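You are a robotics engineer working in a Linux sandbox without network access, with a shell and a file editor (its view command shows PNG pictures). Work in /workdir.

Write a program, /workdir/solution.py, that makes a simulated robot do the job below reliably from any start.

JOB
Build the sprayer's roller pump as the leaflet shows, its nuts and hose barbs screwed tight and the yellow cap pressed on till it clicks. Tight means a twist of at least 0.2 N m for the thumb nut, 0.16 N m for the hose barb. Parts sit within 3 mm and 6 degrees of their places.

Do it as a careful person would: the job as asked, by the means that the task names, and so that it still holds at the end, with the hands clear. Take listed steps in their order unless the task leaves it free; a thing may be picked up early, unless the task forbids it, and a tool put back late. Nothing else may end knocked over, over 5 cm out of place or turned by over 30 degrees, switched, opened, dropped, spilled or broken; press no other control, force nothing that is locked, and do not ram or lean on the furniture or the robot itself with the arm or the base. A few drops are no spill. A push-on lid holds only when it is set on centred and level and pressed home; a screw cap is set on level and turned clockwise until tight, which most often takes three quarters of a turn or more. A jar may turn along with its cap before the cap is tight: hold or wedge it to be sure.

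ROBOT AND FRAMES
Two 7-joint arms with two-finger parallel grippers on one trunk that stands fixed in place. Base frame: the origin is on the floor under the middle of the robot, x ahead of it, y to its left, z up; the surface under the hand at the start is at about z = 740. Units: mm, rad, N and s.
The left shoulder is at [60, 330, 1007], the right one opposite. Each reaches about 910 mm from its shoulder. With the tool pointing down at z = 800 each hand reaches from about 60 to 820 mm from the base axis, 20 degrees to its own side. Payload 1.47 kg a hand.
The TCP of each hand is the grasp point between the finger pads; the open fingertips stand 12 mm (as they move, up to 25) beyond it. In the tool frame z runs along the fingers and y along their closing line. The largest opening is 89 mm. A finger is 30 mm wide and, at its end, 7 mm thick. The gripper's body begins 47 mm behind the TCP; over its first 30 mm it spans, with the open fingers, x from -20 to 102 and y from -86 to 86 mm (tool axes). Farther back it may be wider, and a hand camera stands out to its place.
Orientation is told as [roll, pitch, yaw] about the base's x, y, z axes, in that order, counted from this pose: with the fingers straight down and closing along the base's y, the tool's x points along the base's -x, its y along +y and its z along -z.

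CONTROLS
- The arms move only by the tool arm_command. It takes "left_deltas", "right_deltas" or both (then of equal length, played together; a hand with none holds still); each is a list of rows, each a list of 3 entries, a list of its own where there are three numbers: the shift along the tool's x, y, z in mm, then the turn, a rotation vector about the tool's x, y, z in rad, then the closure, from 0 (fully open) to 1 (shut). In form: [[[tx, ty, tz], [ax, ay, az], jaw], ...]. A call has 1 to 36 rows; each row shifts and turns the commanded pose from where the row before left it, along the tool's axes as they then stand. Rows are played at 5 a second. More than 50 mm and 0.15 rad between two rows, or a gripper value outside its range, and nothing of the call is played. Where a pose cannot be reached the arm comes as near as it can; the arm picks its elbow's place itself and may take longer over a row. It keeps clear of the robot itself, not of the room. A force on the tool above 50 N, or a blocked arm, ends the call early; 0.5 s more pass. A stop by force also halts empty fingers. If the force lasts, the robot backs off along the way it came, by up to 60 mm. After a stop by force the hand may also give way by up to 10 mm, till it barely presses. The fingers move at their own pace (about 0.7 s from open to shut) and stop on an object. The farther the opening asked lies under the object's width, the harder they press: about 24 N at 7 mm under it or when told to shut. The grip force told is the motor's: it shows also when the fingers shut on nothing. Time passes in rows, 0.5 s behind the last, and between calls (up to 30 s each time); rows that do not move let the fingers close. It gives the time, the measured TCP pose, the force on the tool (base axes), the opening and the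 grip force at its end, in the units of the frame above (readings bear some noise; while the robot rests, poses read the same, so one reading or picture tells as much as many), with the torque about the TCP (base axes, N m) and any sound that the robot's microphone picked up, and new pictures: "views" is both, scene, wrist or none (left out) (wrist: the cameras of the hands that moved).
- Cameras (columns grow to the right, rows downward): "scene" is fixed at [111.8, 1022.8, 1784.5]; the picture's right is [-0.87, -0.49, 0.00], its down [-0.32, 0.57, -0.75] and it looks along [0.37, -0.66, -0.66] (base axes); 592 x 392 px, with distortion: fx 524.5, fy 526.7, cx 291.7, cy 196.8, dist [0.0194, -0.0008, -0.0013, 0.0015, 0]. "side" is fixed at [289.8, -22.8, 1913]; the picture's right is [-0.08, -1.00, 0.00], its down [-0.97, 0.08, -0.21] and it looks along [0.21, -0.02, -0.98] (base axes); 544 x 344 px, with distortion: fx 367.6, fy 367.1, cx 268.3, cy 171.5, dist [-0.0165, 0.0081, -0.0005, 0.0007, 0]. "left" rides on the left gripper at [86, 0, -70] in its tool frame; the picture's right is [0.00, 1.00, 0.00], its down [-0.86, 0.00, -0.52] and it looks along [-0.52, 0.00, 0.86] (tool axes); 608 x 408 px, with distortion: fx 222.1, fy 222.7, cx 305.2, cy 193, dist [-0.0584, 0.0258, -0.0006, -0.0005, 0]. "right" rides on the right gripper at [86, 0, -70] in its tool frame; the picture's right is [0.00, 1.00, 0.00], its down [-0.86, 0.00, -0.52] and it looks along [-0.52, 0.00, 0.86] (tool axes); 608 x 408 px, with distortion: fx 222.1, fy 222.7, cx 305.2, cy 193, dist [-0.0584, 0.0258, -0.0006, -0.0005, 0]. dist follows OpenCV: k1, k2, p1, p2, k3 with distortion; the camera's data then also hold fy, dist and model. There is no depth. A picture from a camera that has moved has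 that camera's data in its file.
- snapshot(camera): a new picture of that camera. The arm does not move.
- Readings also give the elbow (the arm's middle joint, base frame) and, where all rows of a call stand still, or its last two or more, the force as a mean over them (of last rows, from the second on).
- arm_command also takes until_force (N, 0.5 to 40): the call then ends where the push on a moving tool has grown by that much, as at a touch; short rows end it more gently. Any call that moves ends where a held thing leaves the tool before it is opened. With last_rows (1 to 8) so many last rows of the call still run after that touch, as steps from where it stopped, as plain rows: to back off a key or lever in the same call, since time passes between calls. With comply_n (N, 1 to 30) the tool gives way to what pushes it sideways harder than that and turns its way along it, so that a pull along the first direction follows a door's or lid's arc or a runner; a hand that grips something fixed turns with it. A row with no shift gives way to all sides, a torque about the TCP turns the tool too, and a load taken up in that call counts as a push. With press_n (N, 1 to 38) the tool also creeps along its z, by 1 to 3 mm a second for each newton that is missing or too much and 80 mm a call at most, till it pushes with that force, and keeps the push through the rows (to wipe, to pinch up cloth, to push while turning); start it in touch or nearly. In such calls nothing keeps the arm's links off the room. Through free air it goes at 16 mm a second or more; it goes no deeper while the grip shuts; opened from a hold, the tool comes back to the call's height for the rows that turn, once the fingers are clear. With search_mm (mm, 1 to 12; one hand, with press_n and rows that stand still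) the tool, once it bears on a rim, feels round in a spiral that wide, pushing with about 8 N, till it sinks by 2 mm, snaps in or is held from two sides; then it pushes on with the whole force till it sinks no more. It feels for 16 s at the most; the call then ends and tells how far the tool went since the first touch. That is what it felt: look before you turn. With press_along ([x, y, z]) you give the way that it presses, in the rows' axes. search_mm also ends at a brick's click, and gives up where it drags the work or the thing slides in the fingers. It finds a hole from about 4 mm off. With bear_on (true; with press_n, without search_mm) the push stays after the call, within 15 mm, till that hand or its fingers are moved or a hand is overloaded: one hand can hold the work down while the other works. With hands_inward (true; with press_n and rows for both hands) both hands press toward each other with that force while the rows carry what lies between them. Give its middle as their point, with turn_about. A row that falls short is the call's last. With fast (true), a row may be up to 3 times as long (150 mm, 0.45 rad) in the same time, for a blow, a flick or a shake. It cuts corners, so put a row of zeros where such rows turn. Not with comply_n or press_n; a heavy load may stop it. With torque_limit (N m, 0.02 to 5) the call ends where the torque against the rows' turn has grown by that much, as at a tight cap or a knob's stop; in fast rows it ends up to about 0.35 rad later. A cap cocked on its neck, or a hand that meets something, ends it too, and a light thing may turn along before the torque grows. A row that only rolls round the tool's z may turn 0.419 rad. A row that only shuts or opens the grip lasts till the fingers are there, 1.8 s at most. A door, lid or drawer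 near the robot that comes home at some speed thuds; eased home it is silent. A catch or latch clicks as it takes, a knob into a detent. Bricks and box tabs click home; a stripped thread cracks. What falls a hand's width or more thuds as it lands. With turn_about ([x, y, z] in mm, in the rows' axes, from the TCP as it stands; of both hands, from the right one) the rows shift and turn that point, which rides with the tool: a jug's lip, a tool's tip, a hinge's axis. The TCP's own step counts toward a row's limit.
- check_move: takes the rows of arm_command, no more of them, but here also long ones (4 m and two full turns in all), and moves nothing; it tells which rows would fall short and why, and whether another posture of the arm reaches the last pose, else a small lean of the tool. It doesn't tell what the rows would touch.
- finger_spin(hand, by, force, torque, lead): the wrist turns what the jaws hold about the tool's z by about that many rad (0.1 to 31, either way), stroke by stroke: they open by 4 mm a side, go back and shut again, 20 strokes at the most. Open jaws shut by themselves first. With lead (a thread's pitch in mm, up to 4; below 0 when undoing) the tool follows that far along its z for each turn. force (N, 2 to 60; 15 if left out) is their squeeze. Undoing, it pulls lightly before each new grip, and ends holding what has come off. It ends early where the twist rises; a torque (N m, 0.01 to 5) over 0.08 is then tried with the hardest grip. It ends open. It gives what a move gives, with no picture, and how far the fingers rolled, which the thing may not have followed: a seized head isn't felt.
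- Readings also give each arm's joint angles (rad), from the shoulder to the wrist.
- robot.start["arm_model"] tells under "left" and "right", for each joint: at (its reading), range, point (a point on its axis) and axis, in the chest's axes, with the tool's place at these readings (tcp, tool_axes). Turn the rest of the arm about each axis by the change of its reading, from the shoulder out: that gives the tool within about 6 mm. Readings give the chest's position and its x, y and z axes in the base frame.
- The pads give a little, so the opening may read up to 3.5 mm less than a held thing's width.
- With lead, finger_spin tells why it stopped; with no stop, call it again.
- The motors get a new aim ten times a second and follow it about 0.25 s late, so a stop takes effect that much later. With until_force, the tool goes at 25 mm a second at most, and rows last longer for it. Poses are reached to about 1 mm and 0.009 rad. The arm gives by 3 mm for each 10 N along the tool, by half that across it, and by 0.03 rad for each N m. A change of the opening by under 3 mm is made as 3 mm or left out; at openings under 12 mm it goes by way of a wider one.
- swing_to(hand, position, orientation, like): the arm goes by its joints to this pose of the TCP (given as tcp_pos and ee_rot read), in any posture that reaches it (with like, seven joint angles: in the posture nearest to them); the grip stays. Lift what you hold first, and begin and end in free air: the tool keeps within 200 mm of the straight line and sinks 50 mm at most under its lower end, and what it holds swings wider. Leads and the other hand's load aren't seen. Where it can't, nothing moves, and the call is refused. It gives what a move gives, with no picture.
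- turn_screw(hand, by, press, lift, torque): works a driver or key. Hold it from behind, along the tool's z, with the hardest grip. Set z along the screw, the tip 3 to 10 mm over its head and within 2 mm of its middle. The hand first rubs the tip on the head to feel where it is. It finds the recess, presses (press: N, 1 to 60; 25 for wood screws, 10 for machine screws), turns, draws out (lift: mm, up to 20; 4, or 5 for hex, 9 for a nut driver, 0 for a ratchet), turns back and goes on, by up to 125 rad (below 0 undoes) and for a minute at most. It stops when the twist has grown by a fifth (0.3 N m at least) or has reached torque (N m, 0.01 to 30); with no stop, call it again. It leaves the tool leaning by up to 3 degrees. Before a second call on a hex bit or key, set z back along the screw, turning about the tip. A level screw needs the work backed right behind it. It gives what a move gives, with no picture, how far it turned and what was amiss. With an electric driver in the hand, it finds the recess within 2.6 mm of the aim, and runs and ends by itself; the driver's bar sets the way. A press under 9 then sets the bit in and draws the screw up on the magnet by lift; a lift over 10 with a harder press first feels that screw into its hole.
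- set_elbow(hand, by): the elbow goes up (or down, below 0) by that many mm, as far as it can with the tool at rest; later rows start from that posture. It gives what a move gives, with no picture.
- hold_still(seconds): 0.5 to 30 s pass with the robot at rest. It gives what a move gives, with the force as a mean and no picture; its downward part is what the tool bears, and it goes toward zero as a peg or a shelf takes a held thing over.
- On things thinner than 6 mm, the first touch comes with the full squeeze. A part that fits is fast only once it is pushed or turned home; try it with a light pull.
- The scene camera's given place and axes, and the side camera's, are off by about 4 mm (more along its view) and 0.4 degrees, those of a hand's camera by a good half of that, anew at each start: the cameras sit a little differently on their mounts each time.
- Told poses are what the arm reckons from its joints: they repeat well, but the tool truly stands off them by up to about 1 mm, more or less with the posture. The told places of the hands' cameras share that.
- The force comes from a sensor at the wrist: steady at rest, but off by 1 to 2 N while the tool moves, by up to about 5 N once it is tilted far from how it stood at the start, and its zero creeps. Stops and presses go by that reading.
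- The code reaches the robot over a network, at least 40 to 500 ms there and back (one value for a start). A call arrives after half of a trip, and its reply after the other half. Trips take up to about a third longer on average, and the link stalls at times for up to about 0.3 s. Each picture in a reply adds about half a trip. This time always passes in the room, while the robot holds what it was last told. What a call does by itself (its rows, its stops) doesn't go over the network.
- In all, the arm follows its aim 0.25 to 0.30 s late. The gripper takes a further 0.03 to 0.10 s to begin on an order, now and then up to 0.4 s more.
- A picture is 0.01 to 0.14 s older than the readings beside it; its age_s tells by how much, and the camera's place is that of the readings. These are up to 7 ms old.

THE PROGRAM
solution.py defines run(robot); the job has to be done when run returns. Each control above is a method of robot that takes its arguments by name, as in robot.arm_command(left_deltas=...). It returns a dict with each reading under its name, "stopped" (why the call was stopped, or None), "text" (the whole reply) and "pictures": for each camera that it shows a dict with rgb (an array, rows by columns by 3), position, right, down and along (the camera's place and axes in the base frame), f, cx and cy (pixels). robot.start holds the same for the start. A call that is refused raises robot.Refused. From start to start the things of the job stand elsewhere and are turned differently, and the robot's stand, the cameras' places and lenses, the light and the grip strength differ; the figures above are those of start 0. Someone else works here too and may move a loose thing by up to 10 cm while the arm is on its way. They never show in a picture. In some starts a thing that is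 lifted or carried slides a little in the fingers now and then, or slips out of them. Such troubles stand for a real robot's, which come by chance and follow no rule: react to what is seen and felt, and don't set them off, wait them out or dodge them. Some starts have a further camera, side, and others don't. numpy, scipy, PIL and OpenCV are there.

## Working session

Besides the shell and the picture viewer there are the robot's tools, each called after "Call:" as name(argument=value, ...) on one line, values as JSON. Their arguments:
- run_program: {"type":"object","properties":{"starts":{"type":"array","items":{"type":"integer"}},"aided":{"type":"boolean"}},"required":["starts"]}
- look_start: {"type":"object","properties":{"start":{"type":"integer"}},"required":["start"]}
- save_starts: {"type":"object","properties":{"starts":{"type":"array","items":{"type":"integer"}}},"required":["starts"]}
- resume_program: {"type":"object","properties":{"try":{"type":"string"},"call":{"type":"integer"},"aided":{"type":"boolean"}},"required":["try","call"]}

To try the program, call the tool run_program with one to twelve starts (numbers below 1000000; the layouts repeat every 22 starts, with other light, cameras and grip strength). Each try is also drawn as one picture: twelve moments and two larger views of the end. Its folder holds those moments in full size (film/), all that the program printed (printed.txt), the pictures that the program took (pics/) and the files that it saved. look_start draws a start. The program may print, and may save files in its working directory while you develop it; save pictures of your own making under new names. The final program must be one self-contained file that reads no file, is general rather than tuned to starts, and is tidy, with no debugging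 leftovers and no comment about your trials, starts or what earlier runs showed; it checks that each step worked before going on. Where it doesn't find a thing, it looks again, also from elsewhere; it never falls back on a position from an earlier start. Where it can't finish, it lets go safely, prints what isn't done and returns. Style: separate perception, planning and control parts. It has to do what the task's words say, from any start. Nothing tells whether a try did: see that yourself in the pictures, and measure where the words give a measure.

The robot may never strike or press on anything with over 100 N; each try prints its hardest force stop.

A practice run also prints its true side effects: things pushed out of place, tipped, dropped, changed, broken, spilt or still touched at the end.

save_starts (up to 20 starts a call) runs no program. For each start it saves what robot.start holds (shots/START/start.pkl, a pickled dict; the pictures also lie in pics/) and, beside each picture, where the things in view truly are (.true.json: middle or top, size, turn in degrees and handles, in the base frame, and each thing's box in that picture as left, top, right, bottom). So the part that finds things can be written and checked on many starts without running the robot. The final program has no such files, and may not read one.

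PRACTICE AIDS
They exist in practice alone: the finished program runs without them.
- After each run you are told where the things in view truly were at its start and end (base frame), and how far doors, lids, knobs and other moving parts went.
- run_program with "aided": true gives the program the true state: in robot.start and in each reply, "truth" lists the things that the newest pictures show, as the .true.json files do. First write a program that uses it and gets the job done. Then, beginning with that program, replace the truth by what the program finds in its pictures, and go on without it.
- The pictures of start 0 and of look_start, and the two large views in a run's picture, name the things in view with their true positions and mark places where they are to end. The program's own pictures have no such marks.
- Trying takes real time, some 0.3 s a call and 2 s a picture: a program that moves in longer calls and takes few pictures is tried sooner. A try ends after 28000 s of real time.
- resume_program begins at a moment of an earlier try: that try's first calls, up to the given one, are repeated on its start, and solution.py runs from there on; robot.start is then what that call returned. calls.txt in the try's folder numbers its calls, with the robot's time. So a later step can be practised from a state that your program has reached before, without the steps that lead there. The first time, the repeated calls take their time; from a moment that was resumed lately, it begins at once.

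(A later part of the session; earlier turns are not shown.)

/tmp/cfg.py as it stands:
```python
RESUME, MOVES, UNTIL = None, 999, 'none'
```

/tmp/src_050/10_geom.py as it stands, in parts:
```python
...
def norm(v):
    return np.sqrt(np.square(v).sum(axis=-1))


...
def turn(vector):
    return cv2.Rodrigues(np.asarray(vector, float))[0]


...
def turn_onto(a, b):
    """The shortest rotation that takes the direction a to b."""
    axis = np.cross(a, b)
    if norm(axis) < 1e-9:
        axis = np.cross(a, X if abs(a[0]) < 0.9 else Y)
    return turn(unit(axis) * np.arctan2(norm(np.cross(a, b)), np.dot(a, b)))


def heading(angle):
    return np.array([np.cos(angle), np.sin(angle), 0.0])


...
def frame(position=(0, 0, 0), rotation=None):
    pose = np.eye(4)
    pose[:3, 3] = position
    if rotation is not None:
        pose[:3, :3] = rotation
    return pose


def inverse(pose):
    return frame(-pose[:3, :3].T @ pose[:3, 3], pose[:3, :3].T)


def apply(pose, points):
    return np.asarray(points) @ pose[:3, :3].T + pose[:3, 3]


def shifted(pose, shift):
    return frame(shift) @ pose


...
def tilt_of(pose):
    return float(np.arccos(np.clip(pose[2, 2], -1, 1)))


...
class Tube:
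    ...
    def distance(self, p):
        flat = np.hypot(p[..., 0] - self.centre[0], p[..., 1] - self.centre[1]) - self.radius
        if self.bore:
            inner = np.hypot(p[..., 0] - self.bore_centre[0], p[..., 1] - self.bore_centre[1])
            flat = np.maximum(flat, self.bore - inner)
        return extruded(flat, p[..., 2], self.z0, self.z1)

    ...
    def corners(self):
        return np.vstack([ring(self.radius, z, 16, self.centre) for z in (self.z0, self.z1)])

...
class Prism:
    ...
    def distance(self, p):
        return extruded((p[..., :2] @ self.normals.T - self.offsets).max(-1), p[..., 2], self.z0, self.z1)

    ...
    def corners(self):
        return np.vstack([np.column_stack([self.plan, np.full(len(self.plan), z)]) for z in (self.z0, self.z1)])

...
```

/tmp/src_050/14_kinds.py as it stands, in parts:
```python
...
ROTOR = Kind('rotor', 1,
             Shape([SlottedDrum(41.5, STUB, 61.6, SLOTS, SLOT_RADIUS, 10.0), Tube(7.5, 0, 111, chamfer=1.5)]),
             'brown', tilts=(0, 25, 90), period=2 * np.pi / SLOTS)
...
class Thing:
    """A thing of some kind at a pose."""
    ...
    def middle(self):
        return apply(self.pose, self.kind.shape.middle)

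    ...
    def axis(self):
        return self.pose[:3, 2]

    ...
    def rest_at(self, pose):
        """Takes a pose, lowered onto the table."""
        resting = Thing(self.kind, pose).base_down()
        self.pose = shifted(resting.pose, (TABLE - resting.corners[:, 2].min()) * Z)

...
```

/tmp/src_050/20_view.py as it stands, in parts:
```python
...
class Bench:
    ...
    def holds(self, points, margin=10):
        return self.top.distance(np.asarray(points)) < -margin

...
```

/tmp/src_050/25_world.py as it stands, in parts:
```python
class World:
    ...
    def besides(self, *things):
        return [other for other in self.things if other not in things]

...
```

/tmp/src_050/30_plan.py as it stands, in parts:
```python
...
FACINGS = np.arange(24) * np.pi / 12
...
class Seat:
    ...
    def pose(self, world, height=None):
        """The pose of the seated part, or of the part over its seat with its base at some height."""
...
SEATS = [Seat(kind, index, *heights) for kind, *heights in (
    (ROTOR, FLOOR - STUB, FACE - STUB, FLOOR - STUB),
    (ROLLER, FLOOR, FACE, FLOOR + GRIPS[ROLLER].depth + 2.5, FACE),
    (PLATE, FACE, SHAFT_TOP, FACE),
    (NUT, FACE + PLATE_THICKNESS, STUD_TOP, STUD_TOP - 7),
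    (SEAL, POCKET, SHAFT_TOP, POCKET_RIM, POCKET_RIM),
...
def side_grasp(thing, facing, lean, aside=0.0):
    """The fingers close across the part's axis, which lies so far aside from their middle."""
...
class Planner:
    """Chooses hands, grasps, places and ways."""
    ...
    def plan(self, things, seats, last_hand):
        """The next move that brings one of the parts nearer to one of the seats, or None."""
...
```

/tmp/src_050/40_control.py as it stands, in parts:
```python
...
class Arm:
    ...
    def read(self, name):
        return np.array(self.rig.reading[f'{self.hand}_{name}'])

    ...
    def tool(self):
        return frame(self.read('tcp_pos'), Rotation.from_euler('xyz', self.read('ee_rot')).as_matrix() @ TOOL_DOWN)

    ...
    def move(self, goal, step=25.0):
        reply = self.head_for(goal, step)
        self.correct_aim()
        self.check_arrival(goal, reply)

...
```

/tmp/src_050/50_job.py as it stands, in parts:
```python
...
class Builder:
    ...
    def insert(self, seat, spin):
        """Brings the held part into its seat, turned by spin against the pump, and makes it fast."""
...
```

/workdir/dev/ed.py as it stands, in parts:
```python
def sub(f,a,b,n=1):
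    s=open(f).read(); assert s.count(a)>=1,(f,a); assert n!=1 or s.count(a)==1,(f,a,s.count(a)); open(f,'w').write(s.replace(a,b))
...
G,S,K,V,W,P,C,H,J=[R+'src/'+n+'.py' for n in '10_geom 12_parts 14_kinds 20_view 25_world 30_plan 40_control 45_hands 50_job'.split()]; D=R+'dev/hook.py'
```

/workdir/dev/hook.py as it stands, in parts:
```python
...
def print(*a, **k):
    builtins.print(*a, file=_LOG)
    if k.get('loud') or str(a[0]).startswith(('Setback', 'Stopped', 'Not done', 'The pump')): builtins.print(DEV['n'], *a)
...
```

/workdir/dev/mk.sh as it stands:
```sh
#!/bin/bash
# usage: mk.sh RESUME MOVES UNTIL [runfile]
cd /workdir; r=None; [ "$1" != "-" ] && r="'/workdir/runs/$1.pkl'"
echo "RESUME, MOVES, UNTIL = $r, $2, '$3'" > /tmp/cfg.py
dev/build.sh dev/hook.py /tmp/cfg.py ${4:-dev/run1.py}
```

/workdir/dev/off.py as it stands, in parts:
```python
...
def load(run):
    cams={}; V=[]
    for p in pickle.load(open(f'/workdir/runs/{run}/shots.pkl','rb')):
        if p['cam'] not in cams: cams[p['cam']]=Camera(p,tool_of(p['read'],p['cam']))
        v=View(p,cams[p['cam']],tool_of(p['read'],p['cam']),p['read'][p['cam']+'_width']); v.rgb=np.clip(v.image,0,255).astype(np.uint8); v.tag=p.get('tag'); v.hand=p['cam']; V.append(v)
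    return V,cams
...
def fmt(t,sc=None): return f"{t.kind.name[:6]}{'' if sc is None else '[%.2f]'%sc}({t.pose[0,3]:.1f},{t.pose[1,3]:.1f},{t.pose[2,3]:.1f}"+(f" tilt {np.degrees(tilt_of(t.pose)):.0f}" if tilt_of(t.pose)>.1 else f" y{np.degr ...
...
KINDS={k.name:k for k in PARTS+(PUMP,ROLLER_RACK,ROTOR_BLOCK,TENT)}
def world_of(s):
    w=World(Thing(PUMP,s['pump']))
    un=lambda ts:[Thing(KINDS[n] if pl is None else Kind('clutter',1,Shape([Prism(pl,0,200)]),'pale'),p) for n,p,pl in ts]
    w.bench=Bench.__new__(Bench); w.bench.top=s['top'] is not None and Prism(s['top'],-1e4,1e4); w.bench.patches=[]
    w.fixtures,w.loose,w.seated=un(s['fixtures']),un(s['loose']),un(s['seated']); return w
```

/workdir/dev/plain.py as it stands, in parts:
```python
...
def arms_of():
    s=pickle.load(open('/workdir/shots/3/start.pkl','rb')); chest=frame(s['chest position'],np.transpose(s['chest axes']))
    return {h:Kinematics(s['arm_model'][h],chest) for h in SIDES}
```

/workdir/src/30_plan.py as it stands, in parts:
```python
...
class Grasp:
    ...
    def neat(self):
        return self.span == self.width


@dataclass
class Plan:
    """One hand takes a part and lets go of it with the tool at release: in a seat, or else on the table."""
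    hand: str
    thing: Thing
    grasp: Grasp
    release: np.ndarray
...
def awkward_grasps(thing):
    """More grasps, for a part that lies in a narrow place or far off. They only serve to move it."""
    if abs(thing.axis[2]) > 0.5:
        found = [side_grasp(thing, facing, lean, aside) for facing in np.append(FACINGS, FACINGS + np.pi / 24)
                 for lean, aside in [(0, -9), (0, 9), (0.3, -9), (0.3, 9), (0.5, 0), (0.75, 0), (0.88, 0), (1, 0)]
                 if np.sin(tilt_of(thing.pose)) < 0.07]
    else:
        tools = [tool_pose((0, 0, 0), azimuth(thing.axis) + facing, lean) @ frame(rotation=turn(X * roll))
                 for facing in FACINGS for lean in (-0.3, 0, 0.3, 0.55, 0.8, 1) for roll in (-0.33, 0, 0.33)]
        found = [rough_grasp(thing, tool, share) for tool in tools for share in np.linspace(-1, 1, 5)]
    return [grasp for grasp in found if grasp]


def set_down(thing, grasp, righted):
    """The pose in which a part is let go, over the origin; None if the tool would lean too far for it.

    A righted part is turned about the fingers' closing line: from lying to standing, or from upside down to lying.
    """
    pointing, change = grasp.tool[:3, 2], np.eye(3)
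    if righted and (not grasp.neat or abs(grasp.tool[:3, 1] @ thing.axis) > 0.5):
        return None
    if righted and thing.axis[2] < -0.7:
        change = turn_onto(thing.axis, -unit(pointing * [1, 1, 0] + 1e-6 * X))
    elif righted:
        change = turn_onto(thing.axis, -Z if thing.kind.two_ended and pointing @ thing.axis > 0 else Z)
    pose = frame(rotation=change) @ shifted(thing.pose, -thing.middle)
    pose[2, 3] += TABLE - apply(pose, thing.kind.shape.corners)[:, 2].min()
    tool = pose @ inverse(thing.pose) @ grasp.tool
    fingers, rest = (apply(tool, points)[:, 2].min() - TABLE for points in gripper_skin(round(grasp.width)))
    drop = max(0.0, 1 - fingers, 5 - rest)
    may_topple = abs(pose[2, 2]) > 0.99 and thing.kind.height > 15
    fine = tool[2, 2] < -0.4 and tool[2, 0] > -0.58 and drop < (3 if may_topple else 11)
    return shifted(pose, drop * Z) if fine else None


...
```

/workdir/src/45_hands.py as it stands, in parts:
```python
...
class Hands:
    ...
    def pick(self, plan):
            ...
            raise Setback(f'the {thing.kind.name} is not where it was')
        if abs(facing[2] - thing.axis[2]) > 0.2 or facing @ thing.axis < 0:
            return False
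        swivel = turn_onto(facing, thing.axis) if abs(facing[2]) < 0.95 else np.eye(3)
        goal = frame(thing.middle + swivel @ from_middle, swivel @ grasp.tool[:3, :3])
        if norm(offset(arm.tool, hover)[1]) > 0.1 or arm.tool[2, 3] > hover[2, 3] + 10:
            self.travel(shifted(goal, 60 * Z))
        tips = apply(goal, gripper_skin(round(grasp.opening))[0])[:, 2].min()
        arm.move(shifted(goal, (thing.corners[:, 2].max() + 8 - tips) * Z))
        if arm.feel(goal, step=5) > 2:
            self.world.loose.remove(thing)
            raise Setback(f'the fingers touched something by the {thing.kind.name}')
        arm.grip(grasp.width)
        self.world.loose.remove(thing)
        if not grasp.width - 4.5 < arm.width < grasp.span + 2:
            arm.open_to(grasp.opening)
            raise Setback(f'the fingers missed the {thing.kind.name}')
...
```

View /tmp/a.png

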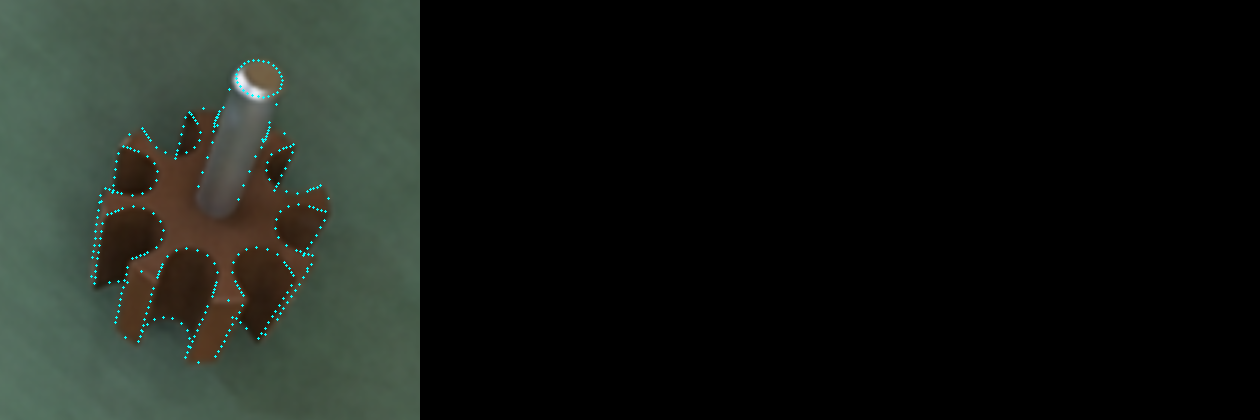

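```bash
cd /workdir; cat dev/cover.py; ls dev/worlds | tr '\n' ' '; cat dev/collect.py | head -30; grep -l "rotor is not where" runs/*/printed.txt | wc -l; grep -h "is not where" runs/*/printed.txt | sed 's/^[0-9]* //' | sort | uniq -c
```

```text
exec(open('/workdir/dev/plain.py').read())
arms=arms_of(); sh=arms['right'].shoulder
def cell(a):
    k,tilt,d,phi=a; k=KINDS[k]
    w=World(Thing(PUMP,frame([600,200,740]))); w.bench=Bench.__new__(Bench); w.bench.top=Prism([(250,-800),(1000,-800),(1000,800),(250,800)],-1e4,1e4)
    P=Planner(w,{'right':arms['right']}); t=Thing(k,np.eye(4)); t.rest_at(frame((0,0,0),turn(Z*np.radians(phi))@turn(Y*np.radians(tilt))))
    t.pose=shifted(t.pose,(sh+d*X-t.middle)*[1,1,0]); w.loose.append(t)
    for f,c in ((neat_grasps,'N'),(awkward_grasps,'a')):
        G=[g for g in f(t) if set_down(t,g,False) is not None or set_down(t,g,True) is not None]
        if next(P.free_grasps('right',t,G),None): return c
    return '.'
if __name__=='__main__':
    from multiprocessing import Pool
    D=range(720,941,20)
    with Pool(2) as p:
        for k,tilt,phis in (('roller',0,[0]),('roller',90,range(0,91,15)),('thumb nut',0,[0]),('thumb nut',180,[0]),('thumb nut',66,range(0,181,30)),('thumb nut',90,range(0,181,30)),('cap',0,[0]),('cap',90,range(0,181,30)),('hose barb',0,[0]),('hose barb',97.4,range(0,181,30)),('seal',0,[0]),('bearing',0,[0]),('end plate',0,[0]),('rotor',25,range(0,181,30)),('rotor',90,range(0,181,30))):
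            R=p.map(cell,[(k,tilt,d,phi) for phi in phis for d in D]); n=len(D)
            print(f'{k:10s}{tilt:4.0f}',' '.join(''.join(R[i*n:i*n+n]) for i in range(len(phis))),flush=True)
0.pkl 1.pkl 10.pkl 11.pkl 12.pkl 13.pkl 14.pkl 15.pkl 16.pkl 17.pkl 18.pkl 19.pkl 2.pkl 21.pkl 3.pkl 4.pkl 5.pkl 6.pkl 7.pkl 8.pkl 9.pkl import pickle,time
def tool_pose(p,yaw,lean=0.):
    return frame(p,turn(Z*yaw)@turn(Y*lean)@TOOL_DOWN)
class D:
    def __init__(s,robot):
        s.r=robot; s.last=robot.start; s.shots=[]
        ch=frame(robot.start['chest position'],np.array(robot.start['chest axes']).T)
        s.k={h:Kinematics(robot.start['arm_model'][h],ch) for h in('left','right')}
    def swing(s,h,T):
        k=s.k[h]; T=T.copy()
        for i in range(40):
            q,ok=k.solve(T)
            if ok[0]: break
            T[:2,3]+=unit((k.shoulder-T[:3,3])[:2])*8
        else: print('no ik',h,T[:3,3],q); return False
        try: s.last=s.r.swing_to(hand=h,position=T[:3,3].tolist(),orientation=Rotation.from_matrix(T[:3,:3]@TOOL_DOWN).as_euler('xyz').tolist(),like=q[0].tolist())
        except s.r.Refused as e: print('refused',e,T[:3,3],q); return False
        if s.last['stopped']: print(s.last['stopped'])
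        return True
    def snap(s,h,tag):
        p=dict(s.r.snapshot(camera=h)['pictures'][h]); p.update(tag=tag,cam=h,read={k:v for k,v in s.last.items() if k not in('pictures','text')}); s.shots.append(p)
def run(robot):
    d=D(robot); ps=[]
    for cam in ('left','right'):
        p=dict(robot.start['pictures'][cam]); p.update(tag='start',cam=cam,read={k:v for k,v in robot.start.items() if k not in('pictures','text')}); d.shots.append(p)
    p=robot.start['pictures']['left']; im=p['rgb'].astype(float)
    m=(im[...,0]>1.9*im[...,1])&(im[...,0]>50)&(im[...,1]<1.25*im[...,2])
    v,u=np.nonzero(m); r=p['along']+np.outer((u-p['cx'])/p['f'],p['right'])+np.outer((v-p['cy'])/p['f'],p['down'])
    P=p['position']+r*((785-p['position'][2])/r[:,2])[:,None]
    c=np.median(P[(P[:,0]>400)&(P[:,0]<730)&(abs(P[:,1])<300)],0)
13
      3    raise Setback(f'the {thing.kind.name} is not where it was')
      3 <run_path>.Setback: the bearing is not where it was
      1 Setback the cap is not where it was
      1 Setback: the bearing is not where it was.
      1 Setback: the cap is not where it was.
      1 Setback: the end plate is not where it was.
      1 Setback: the hose barb is not where it was.
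     17 Setback: the roller is not where it was.
     15 Setback: the rotor is not where it was.
      1 Setback: the seal is not where it was.
      3 Setback: the thumb nut is not where it was.
```

```bash
cd /workdir; python - <<'E'
exec(open('/workdir/dev/ed.py').read())
sub(P,'''        found = [side_grasp(thing, facing, lean, aside) for facing in np.append(FACINGS, FACINGS + np.pi / 24)
                 for lean, aside in [(0, -9), (0, 9), (0.3, -9), (0.3, 9), (0.5, 0), (0.75, 0), (0.88, 0), (1, 0)]
                 if np.sin(tilt_of(thing.pose)) < 0.07]
    else:
''','''        tipping = frame(rotation=turn_onto(np.sign(thing.axis[2]) * Z, thing.axis))
        erect = Thing(thing.kind, inverse(tipping) @ thing.pose)
        slants = [(0, -9), (0, 9), (0.3, -9), (0.3, 9), (0.5, 0), (0.75, 0), (0.88, 0), (1, 0)]
        slants += [(1.13, 0), (1.3, 0)] if abs(thing.axis[2]) < 0.99 else []
        found = [side_grasp(erect, facing, *slant) for facing in np.append(FACINGS, FACINGS + np.pi / 24)
                 for slant in slants]
        found = [replace(grasp, tool=tipping @ grasp.tool) for grasp in found if grasp]
    else:
''')
sub(P,'''    A righted part is turned about the fingers' closing line: from lying to standing, or from upside down to lying.
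''','''    A righted part is turned from leaning or lying to standing, or from upside down to lying.
''')
sub(P,'''        return self.span == self.width

''','''        return self.span == self.width

    @property
    def way_up(self):
        """The way back from the grasp for each mm of height: straight up, or along the pads where these lie askew."""
        closing = self.tool[:3, 1] * self.neat
        return (Z - closing * closing[2]) / (1 - closing[2] ** 2)

''')
sub(H,'''arm.move(shifted(goal, (thing.corners[:, 2].max() + 8 - tips) * Z))''','''arm.move(shifted(goal, (thing.corners[:, 2].max() + 8 - tips) * grasp.way_up))''')
E
sed -n '/^def turn_onto/,/^$/p' src/10_geom.py
cat > /tmp/p352.py <<'E'
exec(open('/workdir/dev/plain.py').read())
w=world_of(pickle.load(open('/tmp/w352.pkl','rb'))); P=Planner(w,arms_of()); ro=[t for t in w.loose if t.kind is ROTOR]
t0=time.time(); p=P.plan(ro,SEATS[:1],'left'); print(time.time()-t0)
print(p.hand,p.grasp.tool,p.grasp.opening,p.grasp.way_up,p.release,p.goal,sep='\n')
s=pickle.load(open('/workdir/dev/worlds/0.pkl','rb')); print(type(s), s.keys() if isinstance(s,dict) else len(s))
E
python /tmp/p352.py
```

```text
def turn_onto(a, b):
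    """The shortest rotation that takes the direction a to b."""
    axis = np.cross(a, b)
    if norm(axis) < 1e-9:
        axis = np.cross(a, X if abs(a[0]) < 0.9 else Y)
    return turn(unit(axis) * np.arctan2(norm(np.cross(a, b)), np.dot(a, b)))

1.1151907444000244
left
[[  0.91   0.16   0.39 841.4 ]
 [  0.22  -0.97  -0.11 396.55]
 [  0.36   0.19  -0.92 838.34]
 [  0.     0.     0.     1.  ]]
29
[-0.03  0.19  1.  ]
[[ -0.68  -0.38  -0.63 370.79]
 [ -0.28   0.92  -0.26 221.54]
 [  0.68  -0.    -0.73 838.34]
 [  0.     0.     0.     1.  ]]
[[ -0.18   0.98  -0.   355.  ]
 [ -0.98  -0.18  -0.   215.  ]
 [  0.    -0.     1.   740.  ]
 [  0.     0.     0.     1.  ]]
<class 'dict'> dict_keys(['pump', 'top', 'fixtures', 'loose', 'seated'])
```

```bash
cd /workdir; cat > dev/moved.py <<'E'
exec(open('/workdir/dev/plain.py').read())
arms=arms_of()
def cell(a):
    n,name,tilt,seed=a; rng=np.random.default_rng(seed); k=KINDS[name]
    w=world_of(pickle.load(open(f'/workdir/dev/worlds/{n}.pkl','rb'))); P=Planner(w,arms)
    T=[t for t in w.loose if t.kind is k]
    if not T: return None
    t=max(T,key=lambda t:t.middle[0]+rng.uniform(0,150)); home=t.middle
    order=[s.kind for s in SEATS]
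    # earlier parts are in the pump
    for s in SEATS[:order.index(k)]:
        w.seated.append(Thing(s.kind,s.pose(w))); L=[x for x in w.loose if x.kind is s.kind]
        if L: w.loose.remove(L[0])
    for _ in range(50):
        t.rest_at(frame((0,0,0),turn(Z*rng.uniform(0,7))@turn(Y*np.radians(tilt))@turn(Z*rng.uniform(0,7))))
        t.pose=shifted(t.pose,(home+rng.uniform(70,110)*heading(rng.uniform(-1.6,1.6) if rng.random()<.7 else rng.uniform(0,7))-t.middle)*[1,1,0])
        if min(o.distance(apply(t.pose,k.skin)).min() for o in w.besides(t))>4 and w.bench.holds(t.middle,30): break
    else: return None
    w.loose=[x for x in w.loose if x.kind is not k or x is t or rng.random()<.3]
    t0=time.process_time(); p=P.plan([t],[s for s in SEATS if s.kind is k],'left'); dt=time.process_time()-t0
    d=min(norm((t.middle-a.shoulder)[:2]) for a in arms.values())
    near=min(w.besides(t),key=lambda o:o.distance(apply(t.pose,k.skin)).min())
    return a,bool(p),dt,f"{t.middle} ax {t.axis} d{d:.0f} near {near.kind.name} {near.distance(apply(t.pose,k.skin)).min():.0f}"
if __name__=='__main__':
    from multiprocessing import Pool
    N=[n for n in range(22) if n!=20]
    with Pool(2) as p:
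        for name,tilt,reps in eval(sys.argv[1]):
            R=[r for r in p.map(cell,[(n,name,tilt,100*n+i) for n in N for i in range(reps)],1) if r]
            print(name,tilt,sum(r[1] for r in R),'of',len(R),'max t %.0f'%max(r[2] for r in R),flush=True)
            for r in R:
                if not r[1]: print('   ',r[0],r[3],flush=True)
E
timeout 570 python dev/moved.py "[('rotor',25,12),('rotor',0,6),('rotor',90,4)]"
```

```text
rotor 25 246 of 246 max t 1
rotor 0 122 of 122 max t 1
rotor 90 84 of 84 max t 2
```

```bash
cd /workdir; timeout 575 python dev/moved.py "[('roller',0,8),('roller',90,8),('end plate',0,6),('thumb nut',0,5),('thumb nut',66,5),('seal',0,5),('bearing',0,5),('hose barb',97.4,8),('hose barb',0,3),('cap',0,5)]"
```

```text
roller 0 159 of 168 max t 3
    (3, 'roller', 0, 302) [ 963.43 -207.08  762.  ] ax [0. 0. 1.] d912 near leaflet 71
    (3, 'roller', 0, 304) [ 953.57 -210.03  762.  ] ax [0. 0. 1.] d902 near leaflet 74
    (3, 'roller', 0, 305) [ 953.13 -235.62  762.  ] ax [0. 0. 1.] d898 near leaflet 100
    (8, 'roller', 0, 800) [912.27   7.74 762.  ] ax [0. 0. 1.] d911 near leaflet 63
    (8, 'roller', 0, 801) [906.86  29.77 762.  ] ax [0. 0. 1.] d898 near leaflet 41
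    (8, 'roller', 0, 804) [936.1  -74.57 762.  ] ax [0. 0. 1.] d913 near thumb nut 138
    (8, 'roller', 0, 805) [937.5  -55.92 762.  ] ax [0. 0. 1.] d919 near leaflet 126
    (8, 'roller', 0, 806) [920.13 -41.2  762.  ] ax [0. 0. 1.] d907 near leaflet 112
    (8, 'roller', 0, 807) [934.76 -57.66 762.  ] ax [0. 0. 1.] d916 near leaflet 128
roller 90 157 of 168 max t 5
    (3, 'roller', 90, 302) [ 963.43 -207.08  749.4 ] ax [0.99 0.15 0.  ] d912 near leaflet 68
    (3, 'roller', 90, 304) [ 953.57 -210.03  749.41] ax [-0.72  0.69  0.  ] d902 near leaflet 62
    (3, 'roller', 90, 305) [ 953.13 -235.62  749.45] ax [0.78 0.62 0.  ] d898 near leaflet 88
    (8, 'roller', 90, 800) [912.27   7.74 749.39] ax [ 0.42 -0.91  0.  ] d911 near leaflet 48
    (8, 'roller', 90, 801) [906.86  29.77 749.44] ax [-0.16  0.99  0.  ] d898 near leaflet 27
    (8, 'roller', 90, 803) [907.13 -65.32 749.49] ax [ 0.71 -0.71  0.  ] d888 near thumb nut 93
    (8, 'roller', 90, 804) [936.1  -74.57 749.48] ax [0.98 0.2  0.  ] d913 near thumb nut 124
    (8, 'roller', 90, 805) [937.5  -55.92 749.35] ax [0.76 0.65 0.  ] d919 near leaflet 113
    (8, 'roller', 90, 806) [920.13 -41.2  749.34] ax [1.   0.01 0.  ] d907 near thumb nut 103
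    (8, 'roller', 90, 807) [934.76 -57.66 749.5 ] ax [ 0.56 -0.83  0.  ] d916 near leaflet 114
    (10, 'roller', 90, 1003) [ 867.91 -244.74  749.5 ] ax [ 0.97 -0.24  0.  ] d813 near leaflet 15
end plate 0 126 of 126 max t 0
thumb nut 0 105 of 105 max t 6
thumb nut 66 103 of 105 max t 9
    (0, 'thumb nut', 66, 1) [ 938.72 -319.16  751.69] ax [-0.52  0.75  0.41] d879 near leaflet 67
    (15, 'thumb nut', 66, 1500) [ 909.39 -234.01  751.8 ] ax [-0.21  0.89  0.41] d855 near leaflet 20
seal 0 101 of 105 max t 2
    (4, 'seal', 0, 403) [950.01 292.35 744.  ] ax [0. 0. 1.] d891 near leaflet 107
    (4, 'seal', 0, 404) [947.68 316.58 744.  ] ax [0. 0. 1.] d888 near leaflet 131
    (10, 'seal', 0, 1000) [973.65 308.47 744.  ] ax [0. 0. 1.] d914 near leaflet 76
    (10, 'seal', 0, 1002) [975.49 274.   744.  ] ax [0. 0. 1.] d917 near leaflet 41
bearing 0 102 of 105 max t 4
    (6, 'bearing', 0, 602) [989.32 501.97 745.5 ] ax [0. 0. 1.] d945 near clutter 31
    (6, 'bearing', 0, 603) [923.24 539.73 745.5 ] ax [0. 0. 1.] d888 near clutter 24
    (11, 'bearing', 0, 1101) [947.44 420.08 745.5 ] ax [0. 0. 1.] d892 near leaflet 74
```

```bash
cd /workdir; cat dev/run1.py; cat > dev/x14.py <<'E'
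_neat = neat_grasps
def neat_grasps(thing):
    return [] if thing.kind is ROTOR and 0.1 < tilt_of(thing.pose) < 0.7 else _neat(thing)
_awk = awkward_grasps
def awkward_grasps(thing):
    G = _awk(thing)
    if thing.kind is ROTOR and 0.1 < tilt_of(thing.pose) < 0.7 and norm(thing.middle[:2] - [60, 330]) < 700:
        rng = np.random.default_rng()
        G = [g for g in G if -g.tool[:3, 2] @ thing.axis < 0.75 and abs(g.tool[2, 1]) > 0.25]
        for g in G: g.cost = rng.uniform(0, 6)
    return G
E
cat dev/run1.py >> dev/x14.py; dev/mk.sh - 999 roller dev/x14.py; grep -l "slotted rotor" /dev/null; python - <<'E'
import sys; sys.path.insert(0,'/workdir/dev')
exec(open('/workdir/dev/plain.py').read())
for n in range(22):
    try: w=world_of(pickle.load(open(f'/workdir/dev/worlds/{n}.pkl','rb')))
    except: continue
    r=[t for t in w.loose if t.kind is ROTOR][0]
    if tilt_of(r.pose)>.1: print(n,fmt(r),end='; ')
E
```

```text
_run = run
def run(robot):
    try:
        if not RESUME: return _run(robot)
        b = restore(robot, RESUME); b.build(); b.hands.stand_clear(); print('The pump: seats left', len(b.open_seats))
    except KeyboardInterrupt: pass
    except Exception: print(traceback.format_exc(), loud=True)
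2473 solution.py
3 rotor(419.0,269.5,741.9 tilt 25); 5 rotor(629.5,358.2,741.5 tilt 24); 10 rotor(467.4,207.2,742.3 tilt 25); 12 rotor(373.6,232.0,742.2 tilt 25); 
```

Call:
run_program(starts=[352,355,357,362,320,3,5,10], aided=true)

```text
start 352: the program ran to its end; ended at 132 s after 67 calls; force stops 0; side effects: none; picture: runs/051_start352/film.png
truly, at the start (base frame, mm): slotted rotor middle [764.0, 334.0, 795.0], turned -160.0 degrees; pump roller middle [766.0, -271.0, 762.0], turned 100.0 degrees; pump roller middle [391.0, 24.0, 762.0], turned 70.0 degrees; pump roller middle [747.0, -327.0, 762.0], turned 88.0 degrees; pump roller middle [728.0, -378.0, 762.0], turned 104.0 degrees; pump roller middle [503.0, -284.0, 749.0], turned -82.0 degrees; pump roller middle [750.0, 21.0, 762.0], turned -135.0 degrees; pump roller middle [461.0, -340.0, 762.0], turned 64.0 degrees; pump roller middle [407.0, -143.0, 762.0], turned -173.0 degrees; end plate middle [582.0, 442.0, 752.0], turned -137.0 degrees; shaft seal middle [677.0, 303.0, 744.0], turned -121.0 degrees; pump bearing middle [664.0, 230.0, 745.0], turned -25.0 degrees; thumb nut middle [671.0, -230.0, 751.0], turned -23.0 degrees; thumb nut middle [608.0, -427.0, 751.0], turned 79.0 degrees; thumb nut middle [469.0, -132.0, 751.0], turned 97.0 degrees; thumb nut middle [837.0, -335.0, 751.0], turned -83.0 degrees
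truly, at the end (base frame, mm): slotted rotor middle [600.0, -1.0, 808.0], turned -180.0 degrees; pump roller middle [766.0, -271.0, 762.0], turned 100.0 degrees; pump roller middle [391.0, 24.0, 762.0], turned 70.0 degrees; pump roller middle [747.0, -327.0, 762.0], turned 88.0 degrees; pump roller middle [728.0, -378.0, 762.0], turned 104.0 degrees; pump roller middle [503.0, -284.0, 749.0], turned -82.0 degrees; pump roller middle [750.0, 21.0, 762.0], turned -135.0 degrees; pump roller middle [461.0, -340.0, 762.0], turned 64.0 degrees; pump roller middle [407.0, -143.0, 762.0], turned -173.0 degrees; end plate middle [582.0, 442.0, 752.0], turned -137.0 degrees; shaft seal middle [677.0, 303.0, 744.0], turned -121.0 degrees; pump bearing middle [664.0, 230.0, 745.0], turned -25.0 degrees; thumb nut middle [671.0, -230.0, 751.0], turned -23.0 degrees; thumb nut middle [608.0, -427.0, 751.0], turned 79.0 degrees; thumb nut middle [469.0, -132.0, 751.0], turned 97.0 degrees; thumb nut middle [837.0, -335.0, 751.0], turned -83.0 degrees

start 355: the program ran to its end; ended at 483 s after 226 calls; force stops 0; side effects: none; picture: runs/051_start355/film.png
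truly, at the start (base frame, mm): slotted rotor middle [429.0, 292.0, 792.0], turned -167.0 degrees; pump roller middle [657.0, -178.0, 762.0], turned 48.0 degrees; pump roller middle [709.0, -231.0, 762.0], turned -75.0 degrees; pump roller middle [414.0, -67.0, 762.0], turned -100.0 degrees; pump roller middle [632.0, -301.0, 762.0], turned 96.0 degrees; pump roller middle [474.0, -191.0, 762.0], turned 129.0 degrees; pump roller middle [433.0, -300.0, 762.0], turned -5.0 degrees; pump roller middle [883.0, -169.0, 762.0], turned 3.0 degrees; pump roller middle [734.0, 4.0, 762.0], turned 45.0 degrees; end plate middle [654.0, 487.0, 752.0], turned -153.0 degrees; shaft seal middle [675.0, 242.0, 744.0], turned 23.0 degrees; pump bearing middle [532.0, 275.0, 745.0], turned -84.0 degrees; thumb nut middle [652.0, -252.0, 751.0], turned -61.0 degrees; thumb nut middle [383.0, -194.0, 751.0], turned -34.0 degrees; thumb nut middle [744.0, -292.0, 751.0], turned 25.0 degrees; thumb nut middle [737.0, -171.0, 751.0], turned -177.0 degrees
truly, at the end (base frame, mm): slotted rotor middle [600.0, 50.0, 808.0], turned 90.0 degrees; pump roller middle [657.0, -178.0, 762.0], turned 48.0 degrees; pump roller middle [709.0, -231.0, 762.0], turned -75.0 degrees; pump roller middle [414.0, -67.0, 762.0], turned -100.0 degrees; pump roller middle [632.0, -301.0, 762.0], turned 96.0 degrees; pump roller middle [474.0, -191.0, 762.0], turned 129.0 degrees; pump roller middle [433.0, -300.0, 762.0], turned -5.0 degrees; pump roller middle [883.0, -169.0, 762.0], turned 3.0 degrees; pump roller middle [734.0, 4.0, 762.0], turned 45.0 degrees; end plate middle [654.0, 487.0, 752.0], turned -153.0 degrees; shaft seal middle [675.0, 242.0, 744.0], turned 23.0 degrees; pump bearing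 middle [532.0, 275.0, 745.0], turned -84.0 degrees; thumb nut middle [652.0, -252.0, 751.0], turned -61.0 degrees; thumb nut middle [383.0, -194.0, 751.0], turned -34.0 degrees; thumb nut middle [744.0, -292.0, 751.0], turned 25.0 degrees; thumb nut middle [737.0, -171.0, 751.0], turned -177.0 degrees
46 Setback: the rotor is not where it was.
94 Setback: the rotor is not where it was.
143 Setback: the rotor is not where it was.

start 357: the program ran to its end; ended at 170 s after 80 calls; force stops 0; side effects: none; picture: runs/051_start357/film.png
truly, at the start (base frame, mm): slotted rotor middle [653.0, 356.0, 792.0], turned 26.0 degrees; pump roller middle [728.0, -15.0, 762.0], turned 168.0 degrees; pump roller middle [644.0, -215.0, 762.0], turned -131.0 degrees; pump roller middle [444.0, 87.0, 762.0], turned 51.0 degrees; pump roller middle [424.0, -153.0, 762.0], turned -25.0 degrees; pump roller middle [482.0, -248.0, 762.0], turned 4.0 degrees; pump roller middle [663.0, -61.0, 762.0], turned -106.0 degrees; pump roller middle [711.0, 158.0, 762.0], turned 21.0 degrees; pump roller middle [647.0, -131.0, 762.0], turned 47.0 degrees; end plate middle [615.0, 555.0, 752.0], turned 59.0 degrees; shaft seal middle [367.0, 237.0, 744.0], turned 64.0 degrees; pump bearing middle [733.0, 300.0, 745.0], turned -23.0 degrees; thumb nut middle [314.0, -26.0, 751.0], turned -34.0 degrees; thumb nut middle [413.0, -7.0, 751.0], turned -82.0 degrees; thumb nut middle [823.0, -225.0, 751.0], turned -18.0 degrees; thumb nut middle [767.0, -303.0, 751.0], turned 163.0 degrees
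truly, at the end (base frame, mm): slotted rotor middle [600.0, 100.0, 808.0], turned 90.0 degrees; pump roller middle [728.0, -15.0, 762.0], turned 168.0 degrees; pump roller middle [644.0, -215.0, 762.0], turned -131.0 degrees; pump roller middle [444.0, 87.0, 762.0], turned 51.0 degrees; pump roller middle [424.0, -153.0, 762.0], turned -25.0 degrees; pump roller middle [482.0, -248.0, 762.0], turned 4.0 degrees; pump roller middle [663.0, -61.0, 762.0], turned -106.0 degrees; pump roller middle [711.0, 158.0, 762.0], turned 21.0 degrees; pump roller middle [647.0, -131.0, 762.0], turned 47.0 degrees; end plate middle [615.0, 555.0, 752.0], turned 59.0 degrees; shaft seal middle [367.0, 237.0, 744.0], turned 64.0 degrees; pump bearing middle [733.0, 300.0, 745.0], turned -23.0 degrees; thumb nut middle [314.0, -26.0, 751.0], turned -34.0 degrees; thumb nut middle [413.0, -7.0, 751.0], turned -82.0 degrees; thumb nut middle [823.0, -225.0, 751.0], turned -18.0 degrees; thumb nut middle [767.0, -303.0, 751.0], turned 163.0 degrees

start 362: the program ran to its end; ended at 573 s after 277 calls; force stops 0; side effects: none; picture: runs/051_start362/film.png
truly, at the start (base frame, mm): slotted rotor middle [450.0, 224.0, 792.0], turned 135.0 degrees; pump roller middle [484.0, -70.0, 762.0], turned 21.0 degrees; pump roller middle [481.0, -265.0, 762.0], turned 146.0 degrees; pump roller middle [466.0, 93.0, 762.0], turned 22.0 degrees; pump roller middle [757.0, -130.0, 762.0], turned -173.0 degrees; pump roller middle [794.0, -252.0, 762.0], turned 72.0 degrees; pump roller middle [641.0, -328.0, 762.0], turned 149.0 degrees; pump roller middle [761.0, -77.0, 762.0], turned 83.0 degrees; pump roller middle [443.0, -161.0, 762.0], turned -103.0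 degrees; end plate middle [497.0, 403.0, 752.0], turned -73.0 degrees; shaft seal middle [891.0, 258.0, 744.0], turned 123.0 degrees; pump bearing middle [727.0, 191.0, 745.0], turned 43.0 degrees; thumb nut middle [750.0, -441.0, 751.0], turned -116.0 degrees; thumb nut middle [717.0, -275.0, 751.0], turned 83.0 degrees; thumb nut middle [739.0, -386.0, 751.0], turned 21.0 degrees; thumb nut middle [713.0, -181.0, 751.0], turned 164.0 degrees
truly, at the end (base frame, mm): slotted rotor middle [601.0, 0.0, 808.0], turned 90.0 degrees; pump roller middle [484.0, -70.0, 762.0], turned 21.0 degrees; pump roller middle [481.0, -265.0, 762.0], turned 146.0 degrees; pump roller middle [466.0, 93.0, 762.0], turned 22.0 degrees; pump roller middle [757.0, -130.0, 762.0], turned -173.0 degrees; pump roller middle [794.0, -252.0, 762.0], turned 72.0 degrees; pump roller middle [641.0, -328.0, 762.0], turned 149.0 degrees; pump roller middle [761.0, -77.0, 762.0], turned 83.0 degrees; pump roller middle [443.0, -161.0, 762.0], turned -103.0 degrees; end plate middle [497.0, 403.0, 752.0], turned -73.0 degrees; shaft seal middle [891.0, 258.0, 744.0], turned 123.0 degrees; pump bearing middle [727.0, 191.0, 745.0], turned 43.0 degrees; thumb nut middle [750.0, -441.0, 751.0], turned -116.0 degrees; thumb nut middle [717.0, -275.0, 751.0], turned 83.0 degrees; thumb nut middle [739.0, -386.0, 751.0], turned 21.0 degrees; thumb nut middle [713.0, -181.0, 751.0], turned 164.0 degrees
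50 Setback: the rotor is not where it was.
97 Setback: the rotor is not where it was.
143 Setback: the rotor is not where it was.
210 Setback: the right arm did not get there: stopped in row 5 (right hand): the held thing left the tool; the commanded pose is now the measured one.

start 320: the program ran to its end; ended at 392 s after 171 calls; force stops 0; side effects: none; picture: runs/051_start320/film.png
truly, at the start (base frame, mm): slotted rotor middle [357.0, 215.0, 792.0], turned 103.0 degrees; pump roller middle [729.0, 146.0, 762.0], turned -25.0 degrees; pump roller middle [395.0, -123.0, 762.0], turned 24.0 degrees; pump roller middle [484.0, -341.0, 762.0], turned 11.0 degrees; pump roller middle [476.0, -24.0, 762.0], turned -81.0 degrees; pump roller middle [598.0, -407.0, 762.0], turned 68.0 degrees; pump roller middle [732.0, -29.0, 762.0], turned 161.0 degrees; pump roller middle [780.0, -139.0, 762.0], turned 178.0 degrees; pump roller middle [724.0, -289.0, 762.0], turned 110.0 degrees; end plate middle [711.0, 579.0, 752.0], turned -20.0 degrees; shaft seal middle [733.0, 260.0, 744.0], turned -172.0 degrees; pump bearing middle [620.0, 316.0, 745.0], turned 38.0 degrees; thumb nut middle [747.0, 86.0, 751.0], turned -7.0 degrees; thumb nut middle [451.0, 98.0, 751.0], turned -168.0 degrees; thumb nut middle [574.0, -324.0, 751.0], turned 71.0 degrees; thumb nut middle [693.0, -138.0, 751.0], turned 10.0 degrees
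truly, at the end (base frame, mm): slotted rotor middle [601.0, 100.0, 808.0], turned 45.0 degrees; pump roller middle [729.0, 146.0, 762.0], turned -25.0 degrees; pump roller middle [395.0, -123.0, 762.0], turned 24.0 degrees; pump roller middle [484.0, -341.0, 762.0], turned 11.0 degrees; pump roller middle [476.0, -24.0, 762.0], turned -81.0 degrees; pump roller middle [598.0, -407.0, 762.0], turned 68.0 degrees; pump roller middle [732.0, -29.0, 762.0], turned 161.0 degrees; pump roller middle [780.0, -139.0, 762.0], turned 178.0 degrees; pump roller middle [724.0, -289.0, 762.0], turned 110.0 degrees; end plate middle [711.0, 579.0, 752.0], turned -20.0 degrees; shaft seal middle [733.0, 260.0, 744.0], turned -172.0 degrees; pump bearing middle [620.0, 316.0, 745.0], turned 38.0 degrees; thumb nut middle [747.0, 86.0, 751.0], turned -7.0 degrees; thumb nut middle [451.0, 98.0, 751.0], turned -168.0 degrees; thumb nut middle [574.0, -324.0, 751.0], turned 71.0 degrees; thumb nut middle [693.0, -138.0, 751.0], turned 10.0 degrees
46 Setback: the rotor is not where it was.
91 Setback: the rotor is not where it was.

start 3: the program ran to its end; ended at 821 s after 376 calls; force stops 0; side effects: none; picture: runs/051_start3/film.png
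truly, at the start (base frame, mm): slotted rotor middle [429.0, 292.0, 792.0], turned -167.0 degrees; pump roller middle [657.0, -178.0, 762.0], turned 48.0 degrees; pump roller middle [709.0, -231.0, 762.0], turned -75.0 degrees; pump roller middle [414.0, -67.0, 762.0], turned -100.0 degrees; pump roller middle [632.0, -301.0, 762.0], turned 96.0 degrees; pump roller middle [474.0, -191.0, 762.0], turned 129.0 degrees; pump roller middle [433.0, -300.0, 762.0], turned -5.0 degrees; pump roller middle [883.0, -169.0, 762.0], turned 3.0 degrees; pump roller middle [734.0, 4.0, 762.0], turned 45.0 degrees; end plate middle [654.0, 487.0, 752.0], turned -153.0 degrees; shaft seal middle [675.0, 242.0, 744.0], turned 23.0 degrees; pump bearing middle [532.0, 275.0, 745.0], turned -84.0 degrees; thumb nut middle [652.0, -252.0, 751.0], turned -61.0 degrees; thumb nut middle [383.0, -194.0, 751.0], turned -34.0 degrees; thumb nut middle [744.0, -292.0, 751.0], turned 25.0 degrees; thumb nut middle [737.0, -171.0, 751.0], turned -177.0 degrees
truly, at the end (base frame, mm): slotted rotor middle [459.0, 416.0, 792.0], turned 39.0 degrees; pump roller middle [657.0, -178.0, 762.0], turned 48.0 degrees; pump roller middle [709.0, -231.0, 762.0], turned -75.0 degrees; pump roller middle [414.0, -67.0, 762.0], turned -100.0 degrees; pump roller middle [632.0, -301.0, 762.0], turned 96.0 degrees; pump roller middle [474.0, -191.0, 762.0], turned 129.0 degrees; pump roller middle [433.0, -300.0, 762.0], turned -5.0 degrees; pump roller middle [883.0, -169.0, 762.0], turned 3.0 degrees; pump roller middle [734.0, 4.0, 762.0], turned 45.0 degrees; end plate middle [655.0, 488.0, 752.0], turned -153.0 degrees; shaft seal middle [675.0, 242.0, 744.0], turned 23.0 degrees; pump bearing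 middle [532.0, 275.0, 745.0], turned -84.0 degrees; thumb nut middle [652.0, -252.0, 751.0], turned -61.0 degrees; thumb nut middle [383.0, -194.0, 751.0], turned -34.0 degrees; thumb nut middle [744.0, -292.0, 751.0], turned 25.0 degrees; thumb nut middle [737.0, -171.0, 751.0], turned -177.0 degrees
46 Setback: the rotor is not where it was.
94 Setback: the rotor is not where it was.
144 Setback: the rotor is not where it was.
214 Setback: the left arm did not get there: stopped (left hand): the held thing left the tool; the commanded pose is now the measured one.
278 Setback: the rotor is not where it was.
326 Setback: the rotor is not where it was.
374 Setback: the rotor is not where it was.
376 Not done: rotor 1, roller 1, roller 2, roller 3, roller 4, roller 5, roller 6, roller 7, roller 8, end plate 1, thumb nut 1, thumb nut 2, thumb nut 3, thumb nut 4, seal 1, bearing 1, hose barb 1, hose barb 2, cap 1

start 5: the program ran to its end; ended at 464 s after 223 calls; force stops 0; side effects: none; picture: runs/051_start5/film.png
truly, at the start (base frame, mm): slotted rotor middle [653.0, 356.0, 792.0], turned 26.0 degrees; pump roller middle [728.0, -15.0, 762.0], turned 168.0 degrees; pump roller middle [644.0, -215.0, 762.0], turned -131.0 degrees; pump roller middle [444.0, 87.0, 762.0], turned 51.0 degrees; pump roller middle [424.0, -153.0, 762.0], turned -25.0 degrees; pump roller middle [482.0, -248.0, 762.0], turned 4.0 degrees; pump roller middle [663.0, -61.0, 762.0], turned -106.0 degrees; pump roller middle [711.0, 157.0, 762.0], turned 21.0 degrees; pump roller middle [647.0, -131.0, 762.0], turned 47.0 degrees; end plate middle [615.0, 554.0, 752.0], turned 59.0 degrees; shaft seal middle [367.0, 237.0, 744.0], turned 64.0 degrees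; pump bearing middle [733.0, 299.0, 745.0], turned -23.0 degrees; thumb nut middle [314.0, -26.0, 751.0], turned -34.0 degrees; thumb nut middle [413.0, -7.0, 751.0], turned -82.0 degrees; thumb nut middle [823.0, -225.0, 751.0], turned -18.0 degrees; thumb nut middle [767.0, -303.0, 751.0], turned 163.0 degrees
truly, at the end (base frame, mm): slotted rotor middle [600.0, 100.0, 808.0], turned -45.0 degrees; pump roller middle [728.0, -15.0, 762.0], turned 168.0 degrees; pump roller middle [644.0, -215.0, 762.0], turned -131.0 degrees; pump roller middle [444.0, 87.0, 762.0], turned 51.0 degrees; pump roller middle [424.0, -153.0, 762.0], turned -25.0 degrees; pump roller middle [482.0, -248.0, 762.0], turned 4.0 degrees; pump roller middle [663.0, -61.0, 762.0], turned -106.0 degrees; pump roller middle [711.0, 157.0, 762.0], turned 21.0 degrees; pump roller middle [647.0, -131.0, 762.0], turned 47.0 degrees; end plate middle [615.0, 554.0, 752.0], turned 59.0 degrees; shaft seal middle [367.0, 237.0, 744.0], turned 64.0 degrees; pump bearing middle [733.0, 299.0, 745.0], turned -23.0 degrees; thumb nut middle [314.0, -26.0, 751.0], turned -34.0 degrees; thumb nut middle [413.0, -7.0, 751.0], turned -82.0 degrees; thumb nut middle [823.0, -225.0, 751.0], turned -18.0 degrees; thumb nut middle [767.0, -303.0, 751.0], turned 163.0 degrees
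46 Setback: the rotor is not where it was.
93 Setback: the rotor is not where it was.
156 Setback: the rotor is not where it was.

start 10: the program ran to its end; ended at 404 s after 181 calls; force stops 0; side effects: none; picture: runs/051_start10/film.png
truly, at the start (base frame, mm): slotted rotor middle [450.0, 224.0, 792.0], turned 135.0 degrees; pump roller middle [484.0, -70.0, 762.0], turned 21.0 degrees; pump roller middle [482.0, -265.0, 762.0], turned 146.0 degrees; pump roller middle [466.0, 94.0, 762.0], turned 22.0 degrees; pump roller middle [757.0, -130.0, 762.0], turned -173.0 degrees; pump roller middle [794.0, -252.0, 762.0], turned 72.0 degrees; pump roller middle [642.0, -327.0, 762.0], turned 150.0 degrees; pump roller middle [761.0, -77.0, 762.0], turned 83.0 degrees; pump roller middle [443.0, -161.0, 762.0], turned -103.0 degrees; end plate middle [497.0, 403.0, 752.0], turned -73.0 degrees; shaft seal middle [891.0, 258.0, 744.0], turned 123.0 degrees; pump bearing middle [727.0, 192.0, 745.0], turned 43.0 degrees; thumb nut middle [750.0, -440.0, 751.0], turned -116.0 degrees; thumb nut middle [717.0, -275.0, 751.0], turned 83.0 degrees; thumb nut middle [739.0, -386.0, 751.0], turned 21.0 degrees; thumb nut middle [713.0, -180.0, 751.0], turned 164.0 degrees
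truly, at the end (base frame, mm): slotted rotor middle [600.0, 0.0, 808.0], turned 135.0 degrees; pump roller middle [484.0, -70.0, 762.0], turned 21.0 degrees; pump roller middle [482.0, -265.0, 762.0], turned 146.0 degrees; pump roller middle [466.0, 94.0, 762.0], turned 22.0 degrees; pump roller middle [757.0, -130.0, 762.0], turned -173.0 degrees; pump roller middle [794.0, -252.0, 762.0], turned 72.0 degrees; pump roller middle [642.0, -327.0, 762.0], turned 150.0 degrees; pump roller middle [761.0, -77.0, 762.0], turned 83.0 degrees; pump roller middle [443.0, -161.0, 762.0], turned -103.0 degrees; end plate middle [497.0, 403.0, 752.0], turned -73.0 degrees; shaft seal middle [891.0, 258.0, 744.0], turned 123.0 degrees; pump bearing middle [727.0, 192.0, 745.0], turned 43.0 degrees; thumb nut middle [750.0, -440.0, 751.0], turned -116.0 degrees; thumb nut middle [717.0, -275.0, 751.0], turned 83.0 degrees; thumb nut middle [739.0, -386.0, 751.0], turned 21.0 degrees; thumb nut middle [713.0, -180.0, 751.0], turned 164.0 degrees
50 Setback: the rotor is not where it was.
100 Setback: the rotor is not where it was.
```

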